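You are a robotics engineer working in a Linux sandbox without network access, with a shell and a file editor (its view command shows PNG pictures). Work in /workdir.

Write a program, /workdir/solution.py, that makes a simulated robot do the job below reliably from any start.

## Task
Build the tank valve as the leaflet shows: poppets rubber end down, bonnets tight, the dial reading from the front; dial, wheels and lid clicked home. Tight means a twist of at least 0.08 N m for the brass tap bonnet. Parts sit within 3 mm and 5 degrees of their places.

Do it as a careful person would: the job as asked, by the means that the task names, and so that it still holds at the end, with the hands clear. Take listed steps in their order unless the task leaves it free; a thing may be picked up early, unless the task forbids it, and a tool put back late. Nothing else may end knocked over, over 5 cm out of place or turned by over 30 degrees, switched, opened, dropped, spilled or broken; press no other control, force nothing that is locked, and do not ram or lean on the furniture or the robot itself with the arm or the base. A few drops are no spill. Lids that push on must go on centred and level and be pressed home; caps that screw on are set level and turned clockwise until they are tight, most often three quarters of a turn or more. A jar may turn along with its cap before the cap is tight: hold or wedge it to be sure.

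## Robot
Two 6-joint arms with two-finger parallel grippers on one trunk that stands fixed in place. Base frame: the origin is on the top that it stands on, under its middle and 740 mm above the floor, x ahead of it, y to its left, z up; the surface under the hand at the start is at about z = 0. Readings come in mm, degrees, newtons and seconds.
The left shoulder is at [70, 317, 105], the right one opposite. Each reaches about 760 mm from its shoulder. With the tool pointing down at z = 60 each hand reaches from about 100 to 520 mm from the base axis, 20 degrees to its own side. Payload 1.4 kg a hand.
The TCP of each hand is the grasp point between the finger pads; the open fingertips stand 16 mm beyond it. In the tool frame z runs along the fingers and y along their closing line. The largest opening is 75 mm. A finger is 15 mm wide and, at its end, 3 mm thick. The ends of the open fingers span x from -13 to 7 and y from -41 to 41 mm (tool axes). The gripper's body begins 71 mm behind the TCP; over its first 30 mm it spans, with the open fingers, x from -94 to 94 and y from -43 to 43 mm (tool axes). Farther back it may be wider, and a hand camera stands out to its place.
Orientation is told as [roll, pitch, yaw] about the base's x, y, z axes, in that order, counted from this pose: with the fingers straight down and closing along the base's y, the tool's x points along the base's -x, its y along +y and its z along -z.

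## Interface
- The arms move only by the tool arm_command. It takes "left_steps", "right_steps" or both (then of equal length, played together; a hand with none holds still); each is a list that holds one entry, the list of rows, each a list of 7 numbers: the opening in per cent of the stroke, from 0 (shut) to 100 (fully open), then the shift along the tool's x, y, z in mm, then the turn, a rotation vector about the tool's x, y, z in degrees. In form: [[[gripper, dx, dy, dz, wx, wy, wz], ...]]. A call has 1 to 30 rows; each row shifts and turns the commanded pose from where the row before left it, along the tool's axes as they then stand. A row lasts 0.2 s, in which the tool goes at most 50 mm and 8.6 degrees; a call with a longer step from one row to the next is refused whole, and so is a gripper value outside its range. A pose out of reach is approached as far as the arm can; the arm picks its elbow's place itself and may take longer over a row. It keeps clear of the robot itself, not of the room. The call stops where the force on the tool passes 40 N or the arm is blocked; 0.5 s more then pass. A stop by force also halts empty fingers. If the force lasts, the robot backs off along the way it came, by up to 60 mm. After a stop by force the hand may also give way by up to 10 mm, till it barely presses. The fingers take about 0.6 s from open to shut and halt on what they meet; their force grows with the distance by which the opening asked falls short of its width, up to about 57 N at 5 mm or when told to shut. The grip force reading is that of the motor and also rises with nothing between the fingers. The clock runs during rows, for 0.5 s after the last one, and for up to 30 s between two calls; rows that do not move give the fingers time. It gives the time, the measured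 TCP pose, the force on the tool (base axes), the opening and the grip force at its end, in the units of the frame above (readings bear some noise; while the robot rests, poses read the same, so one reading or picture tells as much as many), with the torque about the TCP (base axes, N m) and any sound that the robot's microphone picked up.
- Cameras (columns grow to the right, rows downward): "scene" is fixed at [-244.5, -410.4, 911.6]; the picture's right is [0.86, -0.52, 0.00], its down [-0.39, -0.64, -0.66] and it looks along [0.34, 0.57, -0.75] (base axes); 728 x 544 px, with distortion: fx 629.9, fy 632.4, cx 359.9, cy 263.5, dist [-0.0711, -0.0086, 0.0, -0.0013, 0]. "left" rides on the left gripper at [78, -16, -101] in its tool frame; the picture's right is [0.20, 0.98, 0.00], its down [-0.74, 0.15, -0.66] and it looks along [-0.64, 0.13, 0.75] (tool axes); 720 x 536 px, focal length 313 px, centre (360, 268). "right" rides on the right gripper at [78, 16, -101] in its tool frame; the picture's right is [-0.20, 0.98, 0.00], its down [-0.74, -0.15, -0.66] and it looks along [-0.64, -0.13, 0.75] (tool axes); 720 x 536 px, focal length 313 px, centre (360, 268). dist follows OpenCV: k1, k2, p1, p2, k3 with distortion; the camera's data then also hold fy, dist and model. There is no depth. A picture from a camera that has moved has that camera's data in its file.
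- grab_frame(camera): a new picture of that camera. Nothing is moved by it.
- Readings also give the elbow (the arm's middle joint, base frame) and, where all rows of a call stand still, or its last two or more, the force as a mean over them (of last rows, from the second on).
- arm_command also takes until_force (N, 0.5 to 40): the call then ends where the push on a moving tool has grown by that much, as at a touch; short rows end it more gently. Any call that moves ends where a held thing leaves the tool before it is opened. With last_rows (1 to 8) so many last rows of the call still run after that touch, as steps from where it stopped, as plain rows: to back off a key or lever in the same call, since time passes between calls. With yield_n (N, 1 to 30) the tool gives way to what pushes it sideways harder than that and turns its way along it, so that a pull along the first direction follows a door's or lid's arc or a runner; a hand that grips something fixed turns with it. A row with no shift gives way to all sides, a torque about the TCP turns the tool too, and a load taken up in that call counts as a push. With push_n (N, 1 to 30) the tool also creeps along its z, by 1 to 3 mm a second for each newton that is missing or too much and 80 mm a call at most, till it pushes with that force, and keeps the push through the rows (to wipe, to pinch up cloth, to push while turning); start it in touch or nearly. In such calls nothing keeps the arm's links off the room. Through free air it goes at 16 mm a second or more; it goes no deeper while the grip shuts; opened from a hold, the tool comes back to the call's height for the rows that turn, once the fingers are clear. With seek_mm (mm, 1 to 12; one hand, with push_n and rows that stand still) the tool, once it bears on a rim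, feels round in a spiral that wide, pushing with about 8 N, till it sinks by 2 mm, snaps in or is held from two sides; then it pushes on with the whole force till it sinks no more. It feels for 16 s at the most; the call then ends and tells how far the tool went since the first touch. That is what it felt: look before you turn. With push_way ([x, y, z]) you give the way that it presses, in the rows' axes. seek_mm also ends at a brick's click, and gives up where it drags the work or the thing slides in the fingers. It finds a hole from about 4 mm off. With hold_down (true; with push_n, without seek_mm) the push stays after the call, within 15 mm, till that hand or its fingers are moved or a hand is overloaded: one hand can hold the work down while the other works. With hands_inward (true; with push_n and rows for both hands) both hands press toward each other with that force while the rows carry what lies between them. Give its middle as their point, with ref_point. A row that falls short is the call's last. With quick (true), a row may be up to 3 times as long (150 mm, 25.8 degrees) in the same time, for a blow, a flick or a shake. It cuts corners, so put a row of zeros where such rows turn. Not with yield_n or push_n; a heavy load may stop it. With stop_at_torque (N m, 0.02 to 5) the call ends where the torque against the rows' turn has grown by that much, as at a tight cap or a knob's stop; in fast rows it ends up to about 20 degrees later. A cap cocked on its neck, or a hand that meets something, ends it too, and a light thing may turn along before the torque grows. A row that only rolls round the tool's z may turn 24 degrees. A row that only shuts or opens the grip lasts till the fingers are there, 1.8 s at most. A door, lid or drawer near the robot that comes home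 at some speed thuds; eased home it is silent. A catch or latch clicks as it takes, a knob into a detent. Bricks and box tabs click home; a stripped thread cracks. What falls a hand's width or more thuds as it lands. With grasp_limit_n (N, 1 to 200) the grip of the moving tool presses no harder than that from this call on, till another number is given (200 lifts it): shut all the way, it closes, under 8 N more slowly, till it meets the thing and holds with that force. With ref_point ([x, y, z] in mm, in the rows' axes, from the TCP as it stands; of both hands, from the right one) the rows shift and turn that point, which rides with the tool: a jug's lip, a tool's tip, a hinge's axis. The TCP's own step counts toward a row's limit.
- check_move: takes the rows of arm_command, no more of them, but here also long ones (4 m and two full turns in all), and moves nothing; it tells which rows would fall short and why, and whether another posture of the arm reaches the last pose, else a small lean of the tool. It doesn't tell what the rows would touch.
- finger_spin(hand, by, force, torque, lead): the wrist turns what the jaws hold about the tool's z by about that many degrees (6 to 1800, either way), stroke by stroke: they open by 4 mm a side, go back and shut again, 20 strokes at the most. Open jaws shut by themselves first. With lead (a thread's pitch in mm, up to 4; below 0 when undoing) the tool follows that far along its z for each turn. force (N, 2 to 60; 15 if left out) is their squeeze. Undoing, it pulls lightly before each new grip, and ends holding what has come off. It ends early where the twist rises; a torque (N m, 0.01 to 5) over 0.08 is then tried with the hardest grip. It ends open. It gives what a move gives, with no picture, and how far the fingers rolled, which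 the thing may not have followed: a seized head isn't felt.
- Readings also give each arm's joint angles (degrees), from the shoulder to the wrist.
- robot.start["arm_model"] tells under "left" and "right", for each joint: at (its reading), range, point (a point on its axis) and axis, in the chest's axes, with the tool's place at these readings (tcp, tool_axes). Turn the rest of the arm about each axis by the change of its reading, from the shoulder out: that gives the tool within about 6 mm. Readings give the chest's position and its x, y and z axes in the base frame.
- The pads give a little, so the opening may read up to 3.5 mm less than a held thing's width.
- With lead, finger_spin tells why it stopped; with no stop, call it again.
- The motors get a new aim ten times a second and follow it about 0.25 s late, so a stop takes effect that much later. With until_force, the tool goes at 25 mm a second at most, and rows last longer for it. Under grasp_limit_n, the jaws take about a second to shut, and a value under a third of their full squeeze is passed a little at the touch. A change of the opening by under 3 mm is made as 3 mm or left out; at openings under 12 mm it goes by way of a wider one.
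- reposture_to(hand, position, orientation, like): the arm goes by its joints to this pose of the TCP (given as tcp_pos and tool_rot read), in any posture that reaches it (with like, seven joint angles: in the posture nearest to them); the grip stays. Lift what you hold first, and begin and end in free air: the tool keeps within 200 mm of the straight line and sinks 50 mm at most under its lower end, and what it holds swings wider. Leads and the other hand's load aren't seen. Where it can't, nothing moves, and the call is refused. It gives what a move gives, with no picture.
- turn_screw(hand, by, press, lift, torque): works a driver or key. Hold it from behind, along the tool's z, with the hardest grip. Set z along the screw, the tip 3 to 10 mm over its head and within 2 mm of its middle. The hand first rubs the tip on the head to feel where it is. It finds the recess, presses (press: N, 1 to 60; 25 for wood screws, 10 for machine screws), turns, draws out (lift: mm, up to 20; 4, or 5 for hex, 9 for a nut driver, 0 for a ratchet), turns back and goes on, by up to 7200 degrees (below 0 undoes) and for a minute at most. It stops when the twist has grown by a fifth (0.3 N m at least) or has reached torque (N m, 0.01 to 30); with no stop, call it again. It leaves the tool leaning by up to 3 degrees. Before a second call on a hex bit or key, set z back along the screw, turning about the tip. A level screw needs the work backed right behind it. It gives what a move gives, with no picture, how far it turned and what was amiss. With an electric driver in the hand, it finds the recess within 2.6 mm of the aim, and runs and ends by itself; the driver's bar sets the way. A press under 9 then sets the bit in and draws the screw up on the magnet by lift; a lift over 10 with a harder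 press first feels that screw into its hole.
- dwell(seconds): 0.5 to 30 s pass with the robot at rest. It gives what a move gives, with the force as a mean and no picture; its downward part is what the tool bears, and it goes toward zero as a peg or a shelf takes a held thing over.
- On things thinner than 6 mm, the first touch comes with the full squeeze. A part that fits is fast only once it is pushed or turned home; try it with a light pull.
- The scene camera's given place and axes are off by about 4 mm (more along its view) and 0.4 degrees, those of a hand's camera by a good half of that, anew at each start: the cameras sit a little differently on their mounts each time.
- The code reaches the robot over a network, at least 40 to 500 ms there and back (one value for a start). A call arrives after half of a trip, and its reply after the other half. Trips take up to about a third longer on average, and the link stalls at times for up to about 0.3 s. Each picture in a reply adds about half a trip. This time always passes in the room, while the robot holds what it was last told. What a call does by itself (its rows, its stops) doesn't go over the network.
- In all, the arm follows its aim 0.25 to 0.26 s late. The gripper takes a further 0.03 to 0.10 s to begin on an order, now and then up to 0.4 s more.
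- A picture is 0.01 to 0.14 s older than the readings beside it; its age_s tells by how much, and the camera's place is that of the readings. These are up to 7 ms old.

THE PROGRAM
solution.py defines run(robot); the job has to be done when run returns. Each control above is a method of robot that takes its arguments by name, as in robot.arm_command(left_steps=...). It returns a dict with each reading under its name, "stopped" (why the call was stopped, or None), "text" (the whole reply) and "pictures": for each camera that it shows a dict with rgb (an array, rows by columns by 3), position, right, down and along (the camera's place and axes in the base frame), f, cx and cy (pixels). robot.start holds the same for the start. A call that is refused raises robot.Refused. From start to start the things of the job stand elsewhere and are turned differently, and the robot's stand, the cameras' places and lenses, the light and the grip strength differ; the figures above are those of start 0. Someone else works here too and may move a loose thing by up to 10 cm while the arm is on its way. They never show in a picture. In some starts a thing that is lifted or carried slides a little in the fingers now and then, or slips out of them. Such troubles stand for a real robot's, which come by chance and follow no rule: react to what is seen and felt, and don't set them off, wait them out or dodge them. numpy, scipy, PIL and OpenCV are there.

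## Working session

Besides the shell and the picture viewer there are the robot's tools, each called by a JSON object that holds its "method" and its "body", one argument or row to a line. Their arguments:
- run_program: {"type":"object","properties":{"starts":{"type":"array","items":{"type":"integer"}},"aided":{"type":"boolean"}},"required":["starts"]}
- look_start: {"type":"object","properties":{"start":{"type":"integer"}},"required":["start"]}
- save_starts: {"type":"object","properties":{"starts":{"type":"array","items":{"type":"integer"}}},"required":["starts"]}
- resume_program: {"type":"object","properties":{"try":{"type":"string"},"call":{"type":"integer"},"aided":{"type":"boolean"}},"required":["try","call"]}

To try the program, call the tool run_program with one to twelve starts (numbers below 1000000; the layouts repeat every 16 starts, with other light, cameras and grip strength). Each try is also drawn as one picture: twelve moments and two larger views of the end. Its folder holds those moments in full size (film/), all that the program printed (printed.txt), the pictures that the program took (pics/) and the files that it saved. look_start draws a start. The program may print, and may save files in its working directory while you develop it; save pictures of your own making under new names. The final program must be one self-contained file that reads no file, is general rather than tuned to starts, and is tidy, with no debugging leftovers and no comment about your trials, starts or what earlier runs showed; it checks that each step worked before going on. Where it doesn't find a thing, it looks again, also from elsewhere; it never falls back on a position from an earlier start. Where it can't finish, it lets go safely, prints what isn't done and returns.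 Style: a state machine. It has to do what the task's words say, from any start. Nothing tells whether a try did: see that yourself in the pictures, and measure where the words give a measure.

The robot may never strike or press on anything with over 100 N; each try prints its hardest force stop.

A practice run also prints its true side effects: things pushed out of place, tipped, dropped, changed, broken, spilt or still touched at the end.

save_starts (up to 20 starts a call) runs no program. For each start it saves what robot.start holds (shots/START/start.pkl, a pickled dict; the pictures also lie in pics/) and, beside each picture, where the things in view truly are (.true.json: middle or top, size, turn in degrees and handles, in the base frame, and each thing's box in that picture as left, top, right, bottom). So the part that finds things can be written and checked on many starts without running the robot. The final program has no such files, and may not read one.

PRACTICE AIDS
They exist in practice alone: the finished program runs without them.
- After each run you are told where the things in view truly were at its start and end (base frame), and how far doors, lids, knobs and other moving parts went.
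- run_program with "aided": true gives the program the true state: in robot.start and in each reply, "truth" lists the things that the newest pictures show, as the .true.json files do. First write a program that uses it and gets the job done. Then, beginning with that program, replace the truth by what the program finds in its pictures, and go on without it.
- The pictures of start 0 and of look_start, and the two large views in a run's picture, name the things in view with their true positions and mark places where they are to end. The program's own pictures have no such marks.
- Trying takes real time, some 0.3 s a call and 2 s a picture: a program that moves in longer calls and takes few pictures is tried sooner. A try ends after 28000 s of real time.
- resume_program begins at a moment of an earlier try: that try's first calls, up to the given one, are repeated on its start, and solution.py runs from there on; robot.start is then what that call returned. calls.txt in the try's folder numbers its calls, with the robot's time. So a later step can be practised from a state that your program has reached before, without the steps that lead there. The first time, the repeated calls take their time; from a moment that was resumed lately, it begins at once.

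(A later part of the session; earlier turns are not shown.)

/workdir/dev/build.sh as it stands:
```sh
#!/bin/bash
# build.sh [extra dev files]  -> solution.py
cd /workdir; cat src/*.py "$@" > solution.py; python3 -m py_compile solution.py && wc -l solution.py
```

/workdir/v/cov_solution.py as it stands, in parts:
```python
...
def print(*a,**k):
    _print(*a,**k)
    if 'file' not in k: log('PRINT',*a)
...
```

```bash
cd /workdir; awk '{printf "%s:%s:%s ", $1, $2, substr($4,1,1)} END{print ""}' runs/042_start241/calls.txt | fold -w 200; cat dev/trace.py | head -160; cat dev/res.sh
```

```text
1:0.2:g 2:4.3:a 3:5.7:d 4:6.0:g 5:10.2:a 6:11.5:d 7:11.9:g 8:22.5:a 9:23.8:d 10:24.2:g 11:32.2:a 12:33.6:d 13:34.0:g 14:38.9:a 15:40.2:d 16:40.6:g 17:45.8:a 18:47.2:d 19:47.5:g 20:51.6:a 21:53.0:d 22:
53.4:g 23:56.5:a 24:57.9:d 25:58.2:g 26:63.2:a 27:67.3:a 28:68.7:d 29:69.0:g 30:75.2:a 31:76.5:d 32:80.1:a 33:81.5:d 34:81.8:g 35:88.5:a 36:89.8:d 37:90.2:g 38:96.0:a 39:100.7:a 40:102.0:d 41:102.4:g 
42:107.5:a 43:108.9:d 44:109.3:g 45:113.5:a 46:114.9:d 47:115.2:g 48:121.9:a 49:123.3:d 50:123.6:g 51:127.8:a 52:129.1:d 53:129.5:g 54:160.0:g 55:170.0:a 56:171.4:d 57:171.7:g 58:182.1:a 59:183.5:d 60
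:183.9:g 61:192.0:a 62:193.3:d 63:193.7:g 64:199.2:a 65:200.6:d 66:205.5:a 67:206.8:d 68:207.2:g 69:208.0:g 70:216.3:a 71:217.6:d 72:222.6:a 73:223.9:d 74:224.3:g 75:226.0:a 76:228.1:a 77:229.1:a 78:2
31.8:a 79:233.7:a 80:234.0:g 81:239.7:a 82:241.0:d 83:241.4:g 84:244.3:a 85:244.7:g 86:247.2:a 87:248.3:a 88:249.9:a 89:250.3:g 90:253.7:a 91:255.8:a 92:257.5:a 93:259.4:a 94:259.7:g 95:266.3:a 96:267
.7:d 97:268.1:g 98:269.9:a 99:271.8:a 100:274.4:a 101:276.3:a 102:276.7:g 103:282.4:a 104:283.7:d 105:284.1:g 106:287.2:a 107:287.5:g 108:289.9:a 109:291.0:a 110:292.1:a 111:293.1:a 112:294.2:a 113:29
5.9:a 114:296.2:g 115:300.2:a 116:301.9:a 117:303.8:a 118:304.1:g 119:310.6:a 120:312.0:d 121:312.3:g 122:314.5:a 123:316.3:a 124:317.4:a 125:319.1:a 126:320.9:a 127:321.3:g 128:327.0:a 129:328.4:d 13
0:328.7:g 131:331.0:a 132:332.6:a 133:333.0:g 134:335.4:a 135:337.1:a 136:337.4:g 137:341.1:a 138:342.8:a 139:344.7:a 140:345.0:g 141:349.4:a 142:350.8:d 143:351.1:g 144:354.5:a 145:356.8:a 146:361.2:
a 147:362.9:a 148:366.9:a 149:368.1:a 150:370.1:a 151:374.5:a 152:376.6:a 153:380.6:a 154:382.7:a 155:386.9:a 156:388.6:a 157:392.9:a 158:393.9:a 159:395.0:a 160:397.1:a 161:401.4:a 162:402.8:a 163:40
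7.1:a 164:408.2:a 165:410.6:a 166:414.9:a 167:417.0:a 168:421.0:a 169:422.1:a 170:424.1:a 171:428.4:a 172:430.1:a 173:434.4:a 174:436.6:a 175:440.9:a 176:442.6:a 177:446.7:a 178:447.7:a 179:448.8:a 18
0:450.9:a 181:455.2:a 182:456.9:a 183:461.0:a 184:462.0:a 185:464.1:a 186:468.4:a 187:470.1:a 188:474.1:a 189:475.2:a 190:477.4:a 191:481.7:a 192:483.4:a 193:487.5:a 194:488.6:a 195:490.7:a 196:495.0:
a 197:496.6:a 198:500.7:a 199:502.9:a 200:507.2:a 201:508.9:a 202:513.1:a 203:514.3:a 204:515.4:a 205:517.5:a 206:519.9:a 207:521.4:a 208:524.8:a 209:526.3:a 210:528.0:a 211:528.3:g 212:534.4:a 213:53
5.8:d 214:541.5:a 215:542.9:d 216:543.2:g 217:545.1:a 218:547.0:a 219:548.6:a 220:550.5:a 221:550.9:g 222:557.1:a 223:561.6:a 224:563.0:d 225:563.3:g 226:566.0:a 227:568.6:a 228:570.1:a 229:572.2:a 23
0:577.4:a 231:578.8:d 232:584.9:a 233:586.2:d 234:586.6:g 235:594.1:a 236:599.4:a 237:600.8:d 238:601.1:g 239:603.0:a 240:605.1:a 241:606.7:a 242:608.6:a 243:609.0:g 244:617.5:a 245:618.9:d 246:619.2:
g 247:622.2:a 248:622.6:g 249:625.1:a 250:626.7:a 251:627.1:g 252:630.8:a 253:632.3:a 254:634.2:a 255:634.5:g 256:640.5:a 257:641.9:d 258:642.3:g 259:645.7:a 260:646.7:a 261:648.8:a 262:653.2:a 263:65
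4.7:a 264:658.8:a 265:659.9:a 266:660.9:a 267:662.0:a 268:664.1:a 269:668.4:a 270:670.0:a 271:674.1:a 272:675.3:a 273:677.5:a 274:681.8:a 275:683.5:a 276:687.7:a 277:688.7:a 278:690.8:a 279:695.1:a 28
0:696.8:a 281:700.8:a 282:701.9:a 283:704.0:a 284:708.2:a 285:709.7:a 286:713.8:a 287:714.8:a 288:716.9:a 289:721.1:a 290:722.8:a 291:726.9:a 292:727.9:a 293:730.2:a 294:734.5:a 295:736.2:a 296:740.2:
a 297:741.3:a 298:742.4:a 299:744.6:a 300:748.9:a 301:750.5:a 302:754.6:a 303:755.7:a 304:757.7:a 305:762.0:a 306:763.9:a 307:767.9:a 308:769.0:a 309:771.3:a 310:775.5:a 311:777.0:a 312:781.1:a 313:78
2.1:a 314:784.4:a 315:788.7:a 316:790.3:a 317:794.4:a 318:795.5:a 319:797.7:a 320:802.2:a 321:803.7:a 322:807.1:a 323:808.7:a 324:810.4:a 325:810.8:g 326:817.4:a 327:821.6:a 328:823.0:d 329:823.4:g 33
0:830.5:a 331:831.9:d 332:832.2:g 333:833.8:a 334:835.9:a 335:838.5:a 336:840.4:a 337:840.8:g 338:847.1:a 339:851.9:a 340:853.2:d 341:853.6:g 342:857.1:a 343:857.4:g 344:860.3:a 345:860.7:g 346:863.4:
a 347:865.1:a 348:867.0:a 349:867.3:g 350:873.0:a 351:874.4:d 352:874.8:g 353:876.5:a 354:878.3:a 355:880.2:a 356:882.1:a 357:882.5:g 358:887.5:a 359:891.3:a 360:892.7:d 361:893.0:g 362:895.2:a 363:89
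5.5:g 364:897.5:a 365:897.8:g 366:899.7:a 367:901.2:a 368:903.0:a 369:903.4:g 370:908.3:a 371:909.6:d 372:910.0:g 373:911.7:a 374:913.7:a 375:915.4:a 376:917.3:a 377:917.6:g 378:925.3:a 379:926.7:d 38
0:927.0:g 381:928.9:a 382:929.3:g 383:930.6:a 384:932.3:a 385:932.7:g 386:935.8:a 387:937.5:a 388:939.2:a 389:940.8:a 390:941.2:g 391:948.4:a 392:949.8:d 393:950.1:g 394:951.7:a 395:953.6:a 396:955.3:
a 397:957.1:a 398:957.5:g 399:967.0:a 400:973.0:a 401:978.9:a 402:980.3:d 403:980.6:g 404:983.2:a 405:983.5:g 406:985.6:a 407:986.7:a 408:988.5:a 409:988.8:g 410:991.5:a 411:993.3:a 412:995.3:a 413:99
9.0:a 414:1000.2:a 415:1001.7:a 416:1003.4:a 417:1003.7:g 418:1011.3:a 419:1012.7:d 420:1013.0:g 421:1015.3:a 422:1017.4:a 423:1019.0:a 424:1021.0:a 425:1021.4:g 426:1028.3:a 427:1032.8:a 428:1034.1:d
 429:1034.5:g 430:1036.0:a 431:1037.3:a 432:1039.2:a 433:1039.5:g 434:1041.7:a 435:1042.8:a 436:1043.9:a 437:1044.9:a 438:1046.0:a 439:1047.7:a 440:1048.0:g 441:1049.4:g 442:1052.5:a 443:1052.8:g 444:
1055.3:a 445:1055.7:g 446:1057.8:a 447:1058.9:a 448:1060.0:a 449:1061.6:a 450:1062.0:g 451:1065.0:a 452:1066.5:a 453:1069.6:a 454:1069.9:g 455:1075.7:a 456:1077.1:d 457:1077.5:g 458:1079.3:a 459:1081.
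4:a 460:1083.1:a 461:1084.9:a 462:1085.3:g 463:1091.6:a 464:1095.7:a 465:1097.0:d 466:1097.4:g 467:1099.7:a 468:1100.1:g 469:1102.1:a 470:1103.1:a 471:1104.8:a 472:1105.1:g 473:1109.5:a 474:1111.4:a 4
75:1113.4:a 476:1113.8:g 477:1121.1:a 478:1122.5:d 479:1122.8:g 480:1124.7:a 481:1126.5:a 482:1128.2:a 483:1130.1:a 484:1130.4:g 485:1137.9:a 486:1143.1:a 487:1148.2:a 488:1149.5:d 489:1149.9:g 490:11
52.6:a 491:1154.9:a 492:1156.4:a 493:1158.5:a 494:1163.7:a 495:1165.0:d 496:1165.4:g 497:1168.4:a 498:1170.3:a 499:1172.0:a 500:1173.8:a 501:1174.2:g 502:1179.9:a 503:1184.5:a 504:1185.9:d 505:1186.2:
g 506:1188.3:a 507:1189.8:a 508:1190.1:g 509:1192.1:a 510:1193.1:a 511:1194.2:a 512:1195.3:a 513:1196.3:a 514:1198.0:a 515:1198.4:g 516:1202.8:a 517:1204.5:a 518:1206.5:a 519:1206.9:g 520:1213.2:a 521
:1214.5:d 522:1214.9:g 523:1216.7:a 524:1218.6:a 525:1220.2:a 526:1222.1:a 527:1222.5:g 528:1228.0:a 529:1232.0:a 530:1233.4:d 531:1233.8:g 532:1236.3:a 533:1236.7:g 534:1238.7:a 535:1239.8:a 536:1241
.5:a 537:1241.8:g 538:1244.7:a 539:1246.4:a 540:1247.8:a 541:1248.2:g 542:1253.6:a 543:1254.9:d 


# ---- dev only: tracing ----
import pickle,time,traceback
np.set_printoptions(precision=1, suppress=True, linewidth=250)
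LOGF=open('log.txt','w'); T0=time.time(); CALL=[0]; FITS=[]; TRUTH={}; LAST_TRUTH=[]
_print=print; LASTH=['left']
def log(*a): _print('%4.0f c%-3d'%(time.time()-T0,CALL[0]),*a,file=LOGF,flush=True)
KINDS={'tap poppet':POPPET,'brass tap bonnet':BONNET,'gauge magnet rotor':ROTOR,'level dial':DIAL,'red hand wheel':RED_WHEEL,'green hand wheel':GREEN_WHEEL,'yellow valve housing':HOUSING,'vent hose stub':STUB,'clear housing lid':LID,'small drilled block':BLOCK,'tank valve leaflet':LEAFLET}
def thing_of(t):
    k=KINDS[t['name']]; base=flat(*t['centre'][:2],t['foot_top_z'][0],t['yaw']+{DIAL:90,HOUSING:90,LEAFLET:90}.get(k,0))
    if t['tilt']>45: base=base@k.rests[1]
    return Thing(k,base,k is LEAFLET)
def take_truth(r):
    if r.get('truth') is not None:
        LAST_TRUTH[:]=r['truth']
        for t in r['truth']:
            same=[k for k in TRUTH if k[0]==t['name']]
            near=[k for k in same if norm(np.array(k[1])-t['centre'])<15]
            if not near and len(same)>=(2 if KINDS.get(t['name']) in(POPPET,BONNET,STUB) else 1): near=[min(same,key=lambda k:norm(np.array(k[1])-t['centre']))]
            for k in near: del TRUTH[k]
            TRUTH[t['name'],tuple(t['centre'])]=t
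def spy(robot):
    take_truth(robot.start)
    for name in ('arm_command','grab_frame','finger_spin','dwell'):
        def wrapped(f=getattr(robot,name),name=name,**kw):
            CALL[0]+=1
            try: r=f(**kw)
            except Exception as e: log('   REFUSED',name,e); raise
            take_truth(r)
            extra=[l for l in r.get('text','').split('\n') if not l.startswith(('left_','right_','clock','chest','left joints','right joints'))]
            if name!='grab_frame':
                h=LASTH[0]='left' if 'left_steps' in kw else 'right' if 'right_steps' in kw else LASTH[0]
                o={k:v for k,v in kw.items() if 'steps' not in k and k!='push_way'}
                log('     ',name[:3],h[0],len(kw.get(h+'_steps',[[]])[0]),o or '','t%.0f'%r['clock'],'tcp',r[h+'_tcp_pos'],'F',r[h+'_contact_force'],'w',r[h+'_grip_width'],*(['T',r[h+'_wrist_torque'],'yaw',r[h+'_tool_rot'][2]] if 'stop_at_torque' in kw else []),*[e[:330].replace('; the commanded pose now lies on the row\'s line, as far along as the tool got','') for e in extra])
            return r
        setattr(robot,name,wrapped)
def wrap_method(cls,name,after):
    f=getattr(cls,name)
    def g(self,*a,**k):
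        r=f(self,*a,**k); after(self,r,*a,**k); return r
    setattr(cls,name,g)
LAGS=[]
_send=Arm.send
def send(self,readings,**o):
    r=_send(self,readings,**o)
    if not r: log('           lag mm',(self.reading-readings[-1])[:3,3])
    return r
Arm.send=send
def _look(self,v): v.call=CALL[0]; v.h=self.name; v.width=self.width; v.mount=self.mount; v.truth=list(LAST_TRUTH)
wrap_method(Arm,'look',_look)
def tr(thing,view):
    T=[t for t in view.truth if KINDS.get(t['name']) is thing.kind]; t=min(T,key=lambda t:norm(thing.middle-t['centre']),default=None)
    return ['TRUE',t['centre'],t['tilt'],t['yaw']] if t else []
def report(tag,thing,view,fit,start=None):
    c=carry(fit.pose,thing.kind.shape.middle)
    T=[t for t in view.truth if KINDS.get(t['name']) is thing.kind]; t=min(T,key=lambda t:norm(c-t['centre']),default=None)
    log('  ',tag,thing.kind.name,'q%.2f'%fit.quality,fit.points,'at',c,'tilt %.1f yaw %.1f'%(angle_between(fit.pose[:3,2],UP),yaw_of(fit.pose)),*(['TRUE',t['centre'],t['tilt'],t['yaw']] if t else []))
    FITS.append(dict(call=view.call,h=view.h,tag=tag,kind=thing.kind.name,pose=fit.pose,camera=view.camera,q=fit.quality,width=view.width,mount=view.mount,screens=None))
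def _conf(s,r,thing,view):
    log('   confirm',thing.kind.name,r,'at',thing.middle,'tilt %.0f yaw %.0f'%(angle_between(thing.pose[:3,2],UP),yaw_of(thing.pose)),'doubt %.1f'%thing.doubt,'scores',np.array(sorted(SC)[::-1][:4]).round(2).tolist(),*tr(thing,view)); SC.clear()
    FITS.append(dict(call=view.call,h=view.h,tag='confirm' if r else 'GONE',kind=thing.kind.name,pose=thing.pose,camera=view.camera,q=0,width=view.width,mount=view.mount,things=[(t.kind.name,t.pose,t.seated) for t in s.bench.things if t is not thing]))
SC=[]
wrap_method(Spotter,'score',lambda s,r,*a: SC.append(r))
_cf=Spotter.confirm
Spotter.confirm=lambda s,t,v:(SC.clear(),_cf(s,t,v))[1]
wrap_method(Spotter,'confirm',_conf)
_disc=Spotter.discover
def disc(s,view):
    old=list(s.bench.things); known=[(t.kind.name,t.pose,t.seated) for t in old]; L=_disc(s,view)
    FITS.append(dict(call=view.call,h=view.h,tag='survey',kind=None,pose=None,camera=view.camera,q=0,width=view.width,mount=view.mount,truth=view.truth,things=known,upset=[k.name for k in s.upset],fallen=[k.name for k in s.fallen]))
    for t in s.bench.things:
        if t not in old:
            log('   FOUND in',view.call,t.kind.name,t.middle,'tilt %.0f yaw %.0f'%(angle_between(t.pose[:3,2],UP),yaw_of(t.pose)),'doubt %.1f'%t.doubt,*tr(t,view))
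            FITS.append(dict(call=view.call,h=view.h,tag='found',kind=t.kind.name,pose=t.pose,camera=view.camera,q=0,width=view.width,mount=view.mount))
    log('   view',view.call,'leads',[(l.thing.kind.name,round(float(l.score),2),l.thing.middle.round().tolist()) for l in L],'missing',[k.name for k in s.bench.missing()])
    return L
Spotter.discover=disc
def _ov(s,v): v.call=CALL[0]; v.h='scene'; v.width=0; v.mount=np.eye(4); v.truth=[]
wrap_method(Job,'overview',_ov)
def _seat(s,r,view):
    report('check',s.placed,view,r[0]); log('      off',r[1],'likeness',np.round(s.spotter.likeness(Thing(s.placed.kind,r[0].pose),view),2).tolist() if 0 else '','fast',s.fast)
    FITS[-1]['things']=[(t.kind.name,t.pose,t.seated) for t in s.bench.things if t is not s.placed]
wrap_method(Job,'judge',_seat)
_fv=valve_in_scene
def valve_in_scene(*a):
    f=_fv(*a); log('   valve q %.2f'%f.quality,to_step(f.pose)); return f
_fh=valve_from_hand
def valve_from_hand(*a):
    f=_fh(*a); log('   valve from hand q %.2f'%f.quality,f.points,to_step(f.pose)); return f
def _load(s,r,arm,view,aside): report('load',arm.load.thing,view,r); log('      in hand',to_step(inverse(arm.tool)@r.pose@arm.load.grip.tool),'slide',to_step(inverse(arm.load.pinch)@inverse(arm.tool)@r.pose@inverse(arm.load.taken)@arm.load.pinch))
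wrap_method(Eyes,'fit_load',_load)
LASTFIT=[None]
wrap_method(Eyes,'fit_base',lambda s,r,*a:LASTFIT.__setitem__(0,r))
def _base(s,r,view): b=s.bench.base(s.steps[0]); report('base',b,view,LASTFIT[0]); log('      base off',to_step(flat(0,0,-75)@inverse(b.pose)@r@flat(0,0,75)))
wrap_method(Job,'see_base',_base)
def _fr(s,r,thing,views,*a):
    pass
wrap_method(Eyes,'fit_resting',_fr)
def _plan(s,m,step,things):
    if m: log('MOVE',step.title,m.arm.name,'cost %.1f'%m.cost,'from',m.thing.middle,'tilt %.0f/%.0f'%tuple(angle_between((p@m.grip.tool)[:3,2],-UP) for p in(m.start,m.goal)),'w',m.grip.width,'bite',m.grip.bite,'final' if m.final else 'RELAY %s tilt %.0f>%.0f'%(m.goal[:3,3],angle_between(m.start[:3,2],UP),angle_between(m.goal[:3,2],UP)))
wrap_method(Planner,'plan',_plan); wrap_method(Planner,'rescue',_plan)
def _ss(s,seat): log('      over seat',to_step(inverse(seat)@s.arm.tool@s.arm.load.pose))
wrap_method(Job,'sight_seat',_ss)
for _n in State.__members__:
    if hasattr(Job,_n.lower()):
        def _w(self,*a,f=getattr(Job,_n.lower()),n=_n):
            log(n); snapshot(self,n)
            try: return f(self,*a)
            except ValueError: log('BUG',traceback.format_exc()); raise
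        setattr(Job,_n.lower(),_w)
import copy,zlib,base64,os
def snapshot(job,n):
    if n not in ('PLAN','SCREW','INSERT','PRESS','ALIGN','CHECK','RECOVER'): return
    def enc(o,memo):
        if id(o) in memo: return ('ref',memo[id(o)])
        if o is job.robot: return ('robot',)
        if isinstance(o,Kind): return ('kind',o.name)
        if isinstance(o,Step): return ('step',o.title)
        if isinstance(o,(View,np.random.Generator)): return ('val',None)
        if isinstance(o,(list,tuple,set)): return (type(o).__name__,[enc(x,memo) for x in o])
        if type(o).__name__ in('Job','Arm','Bench','Eyes','Planner','Spotter','Calibration','Search','Move','Load','Thing','Grip','Lead'):
            memo[id(o)]=len(memo); return ('obj',type(o).__name__,memo[id(o)],{k:enc(v,memo) for k,v in vars(o).items() if k!='leads'})
        return ('val',o)
    os.makedirs('states',exist_ok=True); pickle.dump((n,enc(job,{})),open('states/%03d_%s.pkl'%(CALL[0],n),'wb'))
def revive(data,robot):
    K={k.name:k for k in list(LOOSE_THINGS)+[VALVE,STAND,LEAFLET]}; memo={}
    def dec(e):
        t=e[0]
        if t=='ref': return memo[e[1]]
        if t=='robot': return robot
        if t=='kind': return K[e[1]]
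        if t=='step': return next(s for s in LEAFLET_STEPS if s.title==e[1])
        if t=='val': return e[1]
        if t=='obj':
            o=memo[e[2]]=object.__new__(globals()[e[1]]); vars(o).update({k:dec(v) for k,v in e[3].items()}); return o
        return dict(list=list,tuple=tuple,set=set)[t](dec(x) for x in e[1])
    n,e=data; job=dec(e); job.bench.dice=np.random.default_rng(0); job.spotter.leads=[]
    return n,job
RESUME={}
def print(*a,**k):
    _print(*a,**k)
    if 'file' not in k: log('PRINT',*a)
def run(robot):
    spy(robot); job=None
    if RESUME:
        CALL[0]=RESUME['call']; n,job=revive(pickle.loads(zlib.decompress(base64.b64decode(RESUME['data']))),robot)
        job.find_valve=lambda: (delattr(job,'find_valve'),State[n])[1]
    job=job or Job(robot)
    try: job.run()
    except Exception: log(traceback.format_exc()); print('CRASH',traceback.format_exc()[-600:])
    finally: pickle.dump(dict(fits=FITS,lags=LAGS,things=[(t.kind.name,t.pose,t.seated) for t in job.bench.things]),open('fits.pkl','wb'))
#!/bin/bash
# res.sh run_dir call_STATE [extra]: build a solution.py that resumes from that snapshot
cd /workdir; python3 - $1/states/$2.pkl ${2%_*} > v/resume.py <<'P'
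import sys,zlib,base64
print("RESUME.update(call=%d,data=%r)"%(int(sys.argv[2]),base64.b64encode(zlib.compress(open(sys.argv[1],'rb').read())).decode()))
P
dev/build.sh dev/trace.py v/resume.py "${@:3}"
```

```bash
cd /workdir; cp solution.py bak/solution_042_plain.py; cat > solution.py <<'E'
def run(robot):
    for cam in ("left", "right", "scene"):
        r = robot.grab_frame(camera=cam)
        for t in r.get("truth") or []:
            if "bonnet" in t["name"] or "wheel" in t["name"]:
                print(cam, t["name"], t["centre"], "yaw", t["yaw"], "tilt", t["tilt"], t.get("foot_top_z"))
    print(robot.start["text"][-900:])
E
```

```text
(no output)
```

{"method": "resume_program", "body": {
  "try": "042_start241",
  "call": 208,
  "aided": true
}}

```text
start 241: the program ran to its end; ended at 527 s after 3 calls; force stops 0; side effects: mv bonnet0 is still touched; picture: runs/043_start241/film.png
truly, at the start (base frame, mm): tap poppet middle [187.0, -86.0, 24.0], turned -94.0 degrees; tap poppet middle [333.0, -135.0, 14.0], turned -8.0 degrees; yellow valve housing middle [135.0, -530.0, 38.0], turned 45.0 degrees; vent hose stub middle [374.0, -459.0, 19.0], turned 172.0 degrees; vent hose stub middle [199.0, -747.0, 19.0], turned 72.0 degrees; brass tap bonnet middle [275.0, -43.0, 16.0], turned -129.0 degrees; red hand wheel middle [406.0, -183.0, 8.0], turned 66.0 degrees; brass tap bonnet middle [188.0, 34.0, 11.0], turned 152.0 degrees; green hand wheel middle [382.0, 188.0, 8.0], turned -90.0 degrees; level dial middle [358.0, 63.0, 8.0], turned -79.0 degrees; clear housing lid middle [520.0, 37.0, 14.0], turned -76.0 degrees; tank valve leaflet middle [596.0, -353.0, 133.0], turned -91.0 degrees; small drilled block middle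 [186.0, -106.0, 11.0], turned -94.0 degrees
truly, at the end (base frame, mm): tap poppet middle [329.0, -327.0, 76.0], turned 22.0 degrees; gauge magnet rotor middle [323.0, -50.0, 10.0], turned 23.0 degrees; yellow valve housing middle [135.0, -530.0, 38.0], turned 45.0 degrees; vent hose stub middle [374.0, -459.0, 19.0], turned 172.0 degrees; vent hose stub middle [199.0, -747.0, 19.0], turned 72.0 degrees; brass tap bonnet middle [329.0, -273.0, 88.0], turned 128.0 degrees; red hand wheel middle [406.0, -183.0, 8.0], turned 66.0 degrees; brass tap bonnet middle [188.0, 34.0, 11.0], turned 152.0 degrees; green hand wheel middle [382.0, 188.0, 8.0], turned -90.0 degrees; level dial middle [358.0, 63.0, 8.0], turned -79.0 degrees; clear housing lid middle [520.0, 37.0, 14.0], turned -76.0 degrees; small drilled block middle [186.0, -106.0, 11.0], turned -94.0 degrees; tank valve leaflet middle [596.0, -353.0, 133.0], turned -91.0 degrees
left brass tap bonnet [329.0, -273.0, 88.0] yaw 128.0 tilt 0 [72.0, 104.0]
left red hand wheel [406.0, -183.0, 8.0] yaw 66.0 tilt 0 [0.0, 16.0]
left brass tap bonnet [188.0, 34.0, 11.0] yaw 152.0 tilt 90 [0.0, 22.0]
left green hand wheel [382.0, 188.0, 8.0] yaw -90.0 tilt 0 [0.0, 16.0]
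right brass tap bonnet [329.0, -273.0, 88.0] yaw 128.0 tilt 0 [72.0, 104.0]
right red hand wheel [406.0, -183.0, 8.0] yaw 66.0 tilt 0 [0.0, 16.0]
right brass tap bonnet [188.0, 34.0, 11.0] yaw 152.0 tilt 90 [0.0, 22.0]
right green hand wheel [382.0, 188.0, 8.0] yaw -90.0 tilt 0 [0.0, 16.0]
scene brass tap bonnet [329.0, -273.0, 88.0] yaw 128.0 tilt 0 [72.0, 104.0]
scene red hand wheel [406.0, -183.0, 8.0] yaw 66.0 tilt 0 [0.0, 16.0]
scene brass tap bonnet [188.0, 34.0, 11.0] yaw 152.0 tilt 90 [0.0, 22.0]
scene green hand wheel [382.0, 188.0, 8.0] yaw -90.0 tilt 0 [0.0, 16.0]
clock: 524.8
left_tcp_pos: [285.2, 300.1, 430.0]
left_tool_rot: [-0.2, -61.6, 0.2]
left_contact_force: [-0.3, 0.1, -0.4]
left_wrist_torque: [0.04, 0.02, 0.0]
left_grip_width: 14.6
left_grasp_force: 0.0
left_joint angles: [-0.3, -19.9, 0.0, 58.0, 80.2, 89.6, -0.1]
left_elbow: [-9.9, 299.9, 353.0]
right_tcp_pos: [328.8, -273.0, 99.3]
right_tool_rot: [0.5, -0.5, 35.8]
right_contact_force: [0.8, 1.2, 0.5]
right_wrist_torque: [-0.02, -0.02, 0.02]
right_grip_width: 21.1
right_grasp_force: 48.3
right_joint angles: [9.5, 8.1, 0.0, 101.7, 70.0, 89.3, -26.4]
right_elbow: [116.0, -291.1, 366.0]
right joints allow a turn about the tool's z of: [150.0, -90.0]
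chest position: [-0.1, 0.0, 105.1]
chest axes: [[1.0, 0.0, 0.0], [0.0, 1.0, 0.0], [0.0, 0.0, 1.0]]
stopped in row 9 (right hand): the torque grew by the amount asked; the commanded pose is now the measured one
```

{"method": "resume_program", "body": {
  "try": "042_start241",
  "call": 140,
  "aided": true
}}

```text
start 241: the program ran to its end; ended at 347 s after 3 calls; force stops 0; side effects: none; picture: runs/044_start241/film.png
truly, at the start (base frame, mm): tap poppet middle [187.0, -86.0, 24.0], turned -94.0 degrees; tap poppet middle [333.0, -135.0, 14.0], turned -8.0 degrees; yellow valve housing middle [135.0, -530.0, 38.0], turned 45.0 degrees; vent hose stub middle [374.0, -459.0, 19.0], turned 172.0 degrees; vent hose stub middle [199.0, -747.0, 19.0], turned 72.0 degrees; brass tap bonnet middle [275.0, -43.0, 16.0], turned -129.0 degrees; red hand wheel middle [406.0, -183.0, 8.0], turned 66.0 degrees; brass tap bonnet middle [188.0, 34.0, 11.0], turned 152.0 degrees; green hand wheel middle [382.0, 188.0, 8.0], turned -90.0 degrees; level dial middle [358.0, 63.0, 8.0], turned -79.0 degrees; clear housing lid middle [520.0, 37.0, 14.0], turned -76.0 degrees; tank valve leaflet middle [596.0, -353.0, 133.0], turned -91.0 degrees; small drilled block middle [186.0, -106.0, 11.0], turned -94.0 degrees
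truly, at the end (base frame, mm): tap poppet middle [329.0, -327.0, 76.0], turned 22.0 degrees; gauge magnet rotor middle [323.0, -50.0, 10.0], turned 23.0 degrees; yellow valve housing middle [135.0, -530.0, 38.0], turned 45.0 degrees; vent hose stub middle [374.0, -459.0, 19.0], turned 172.0 degrees; vent hose stub middle [199.0, -747.0, 19.0], turned 72.0 degrees; brass tap bonnet middle [329.0, -273.0, 93.0], turned 179.0 degrees; red hand wheel middle [406.0, -183.0, 8.0], turned 66.0 degrees; brass tap bonnet middle [188.0, 34.0, 11.0], turned 152.0 degrees; level dial middle [358.0, 63.0, 8.0], turned -79.0 degrees; clear housing lid middle [520.0, 37.0, 14.0], turned -76.0 degrees; small drilled block middle [186.0, -106.0, 11.0], turned -94.0 degrees; tank valve leaflet middle [596.0, -353.0, 133.0], turned -91.0 degrees
left brass tap bonnet [329.0, -273.0, 93.0] yaw 179.0 tilt 0 [77.0, 109.0]
left red hand wheel [406.0, -183.0, 8.0] yaw 66.0 tilt 0 [0.0, 16.0]
left brass tap bonnet [188.0, 34.0, 11.0] yaw 152.0 tilt 90 [0.0, 22.0]
left green hand wheel [382.0, 188.0, 8.0] yaw -90.0 tilt 0 [0.0, 16.0]
right brass tap bonnet [329.0, -273.0, 93.0] yaw 179.0 tilt 0 [77.0, 109.0]
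right red hand wheel [406.0, -183.0, 8.0] yaw 66.0 tilt 0 [0.0, 16.0]
right brass tap bonnet [188.0, 34.0, 11.0] yaw 152.0 tilt 90 [0.0, 22.0]
right green hand wheel [382.0, 188.0, 8.0] yaw -90.0 tilt 0 [0.0, 16.0]
scene brass tap bonnet [329.0, -273.0, 93.0] yaw 179.0 tilt 0 [77.0, 109.0]
scene red hand wheel [406.0, -183.0, 8.0] yaw 66.0 tilt 0 [0.0, 16.0]
scene brass tap bonnet [188.0, 34.0, 11.0] yaw 152.0 tilt 90 [0.0, 22.0]
taken
```

```bash
cd /workdir; cat > solution.py <<'E'
def show(robot, r):
    t = [t for t in robot.grab_frame(camera="right")["truth"] if "bonnet" in t["name"] and t["centre"][2] > 50]
    print(r["right_tool_rot"], r["right_wrist_torque"], r["right_grip_width"], [(x["yaw"], x["foot_top_z"]) for x in t], r["stopped"], r["text"].partition("heard")[2][:60])
def run(robot):
    show(robot, robot.start)
    for k in range(8):
        show(robot, robot.arm_command(right_steps=[[[0, 0, 0, 0, 0, 0, 1.5]] * 2 + [[0] * 7] * 2]))
E
```

```text
(no output)
```

{"method": "resume_program", "body": {
  "try": "042_start241",
  "call": 208,
  "aided": true
}}

```text
start 241: the program ran to its end; ended at 543 s after 17 calls; force stops 0; side effects: mv bonnet0 is still touched; picture: runs/045_start241/film.png
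truly, at the start (base frame, mm): tap poppet middle [187.0, -86.0, 24.0], turned -94.0 degrees; tap poppet middle [333.0, -135.0, 14.0], turned -8.0 degrees; yellow valve housing middle [135.0, -530.0, 38.0], turned 45.0 degrees; vent hose stub middle [374.0, -459.0, 19.0], turned 172.0 degrees; vent hose stub middle [199.0, -747.0, 19.0], turned 72.0 degrees; brass tap bonnet middle [275.0, -43.0, 16.0], turned -129.0 degrees; red hand wheel middle [406.0, -183.0, 8.0], turned 66.0 degrees; brass tap bonnet middle [188.0, 34.0, 11.0], turned 152.0 degrees; green hand wheel middle [382.0, 188.0, 8.0], turned -90.0 degrees; level dial middle [358.0, 63.0, 8.0], turned -79.0 degrees; clear housing lid middle [520.0, 37.0, 14.0], turned -76.0 degrees; tank valve leaflet middle [596.0, -353.0, 133.0], turned -91.0 degrees; small drilled block middle [186.0, -106.0, 11.0], turned -94.0 degrees
truly, at the end (base frame, mm): tap poppet middle [329.0, -327.0, 76.0], turned 22.0 degrees; gauge magnet rotor middle [323.0, -50.0, 10.0], turned 23.0 degrees; yellow valve housing middle [135.0, -530.0, 38.0], turned 45.0 degrees; vent hose stub middle [374.0, -459.0, 19.0], turned 172.0 degrees; vent hose stub middle [199.0, -747.0, 19.0], turned 72.0 degrees; brass tap bonnet middle [329.0, -273.0, 88.0], turned 127.0 degrees; red hand wheel middle [406.0, -183.0, 8.0], turned 66.0 degrees; brass tap bonnet middle [188.0, 34.0, 11.0], turned 152.0 degrees; green hand wheel middle [382.0, 188.0, 8.0], turned -90.0 degrees; clear housing lid middle [520.0, 37.0, 14.0], turned -76.0 degrees; small drilled block middle [186.0, -106.0, 11.0], turned -94.0 degrees; tank valve leaflet middle [596.0, -353.0, 133.0], turned -91.0 degrees
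[0.5, -0.5, 35.8] [-0.02, -0.02, 0.02] 21.1 [(128.0, [72.0, 104.0])] stopped in row 9 (right hand): the torque grew by the amount asked; the commanded pose is now the measured one 
[0.7, -0.5, 35.1] [-0.18, -0.06, 0.35] 21.1 [(128.0, [72.0, 104.0])] None 
[0.7, -0.4, 33.8] [0.16, -0.05, 0.7] 21.4 [(127.0, [72.0, 104.0])] None 
[0.7, -0.5, 31.6] [0.12, -0.02, 0.77] 21.6 [(127.0, [72.0, 104.0])] None 
[1.1, -0.6, 28.4] [-0.26, -0.05, 0.83] 22.1 [(127.0, [72.0, 104.0])] None 
[1.2, -0.7, 25.0] [-0.21, 0.0, 0.68] 22.8 [(127.0, [72.0, 104.0])] None 
[0.8, -0.9, 21.5] [0.05, 0.02, 0.6] 23.0 [(127.0, [72.0, 104.0])] None 
[1.0, -0.8, 18.3] [0.08, -0.03, 0.57] 23.5 [(127.0, [72.0, 104.0])] None 
[0.9, -1.2, 15.3] [0.03, 0.08, 0.51] 23.8 [(127.0, [72.0, 104.0])] None
```

```bash
cd /workdir; dev/build.sh dev/trace.py
```

```text
2804 solution.py
```

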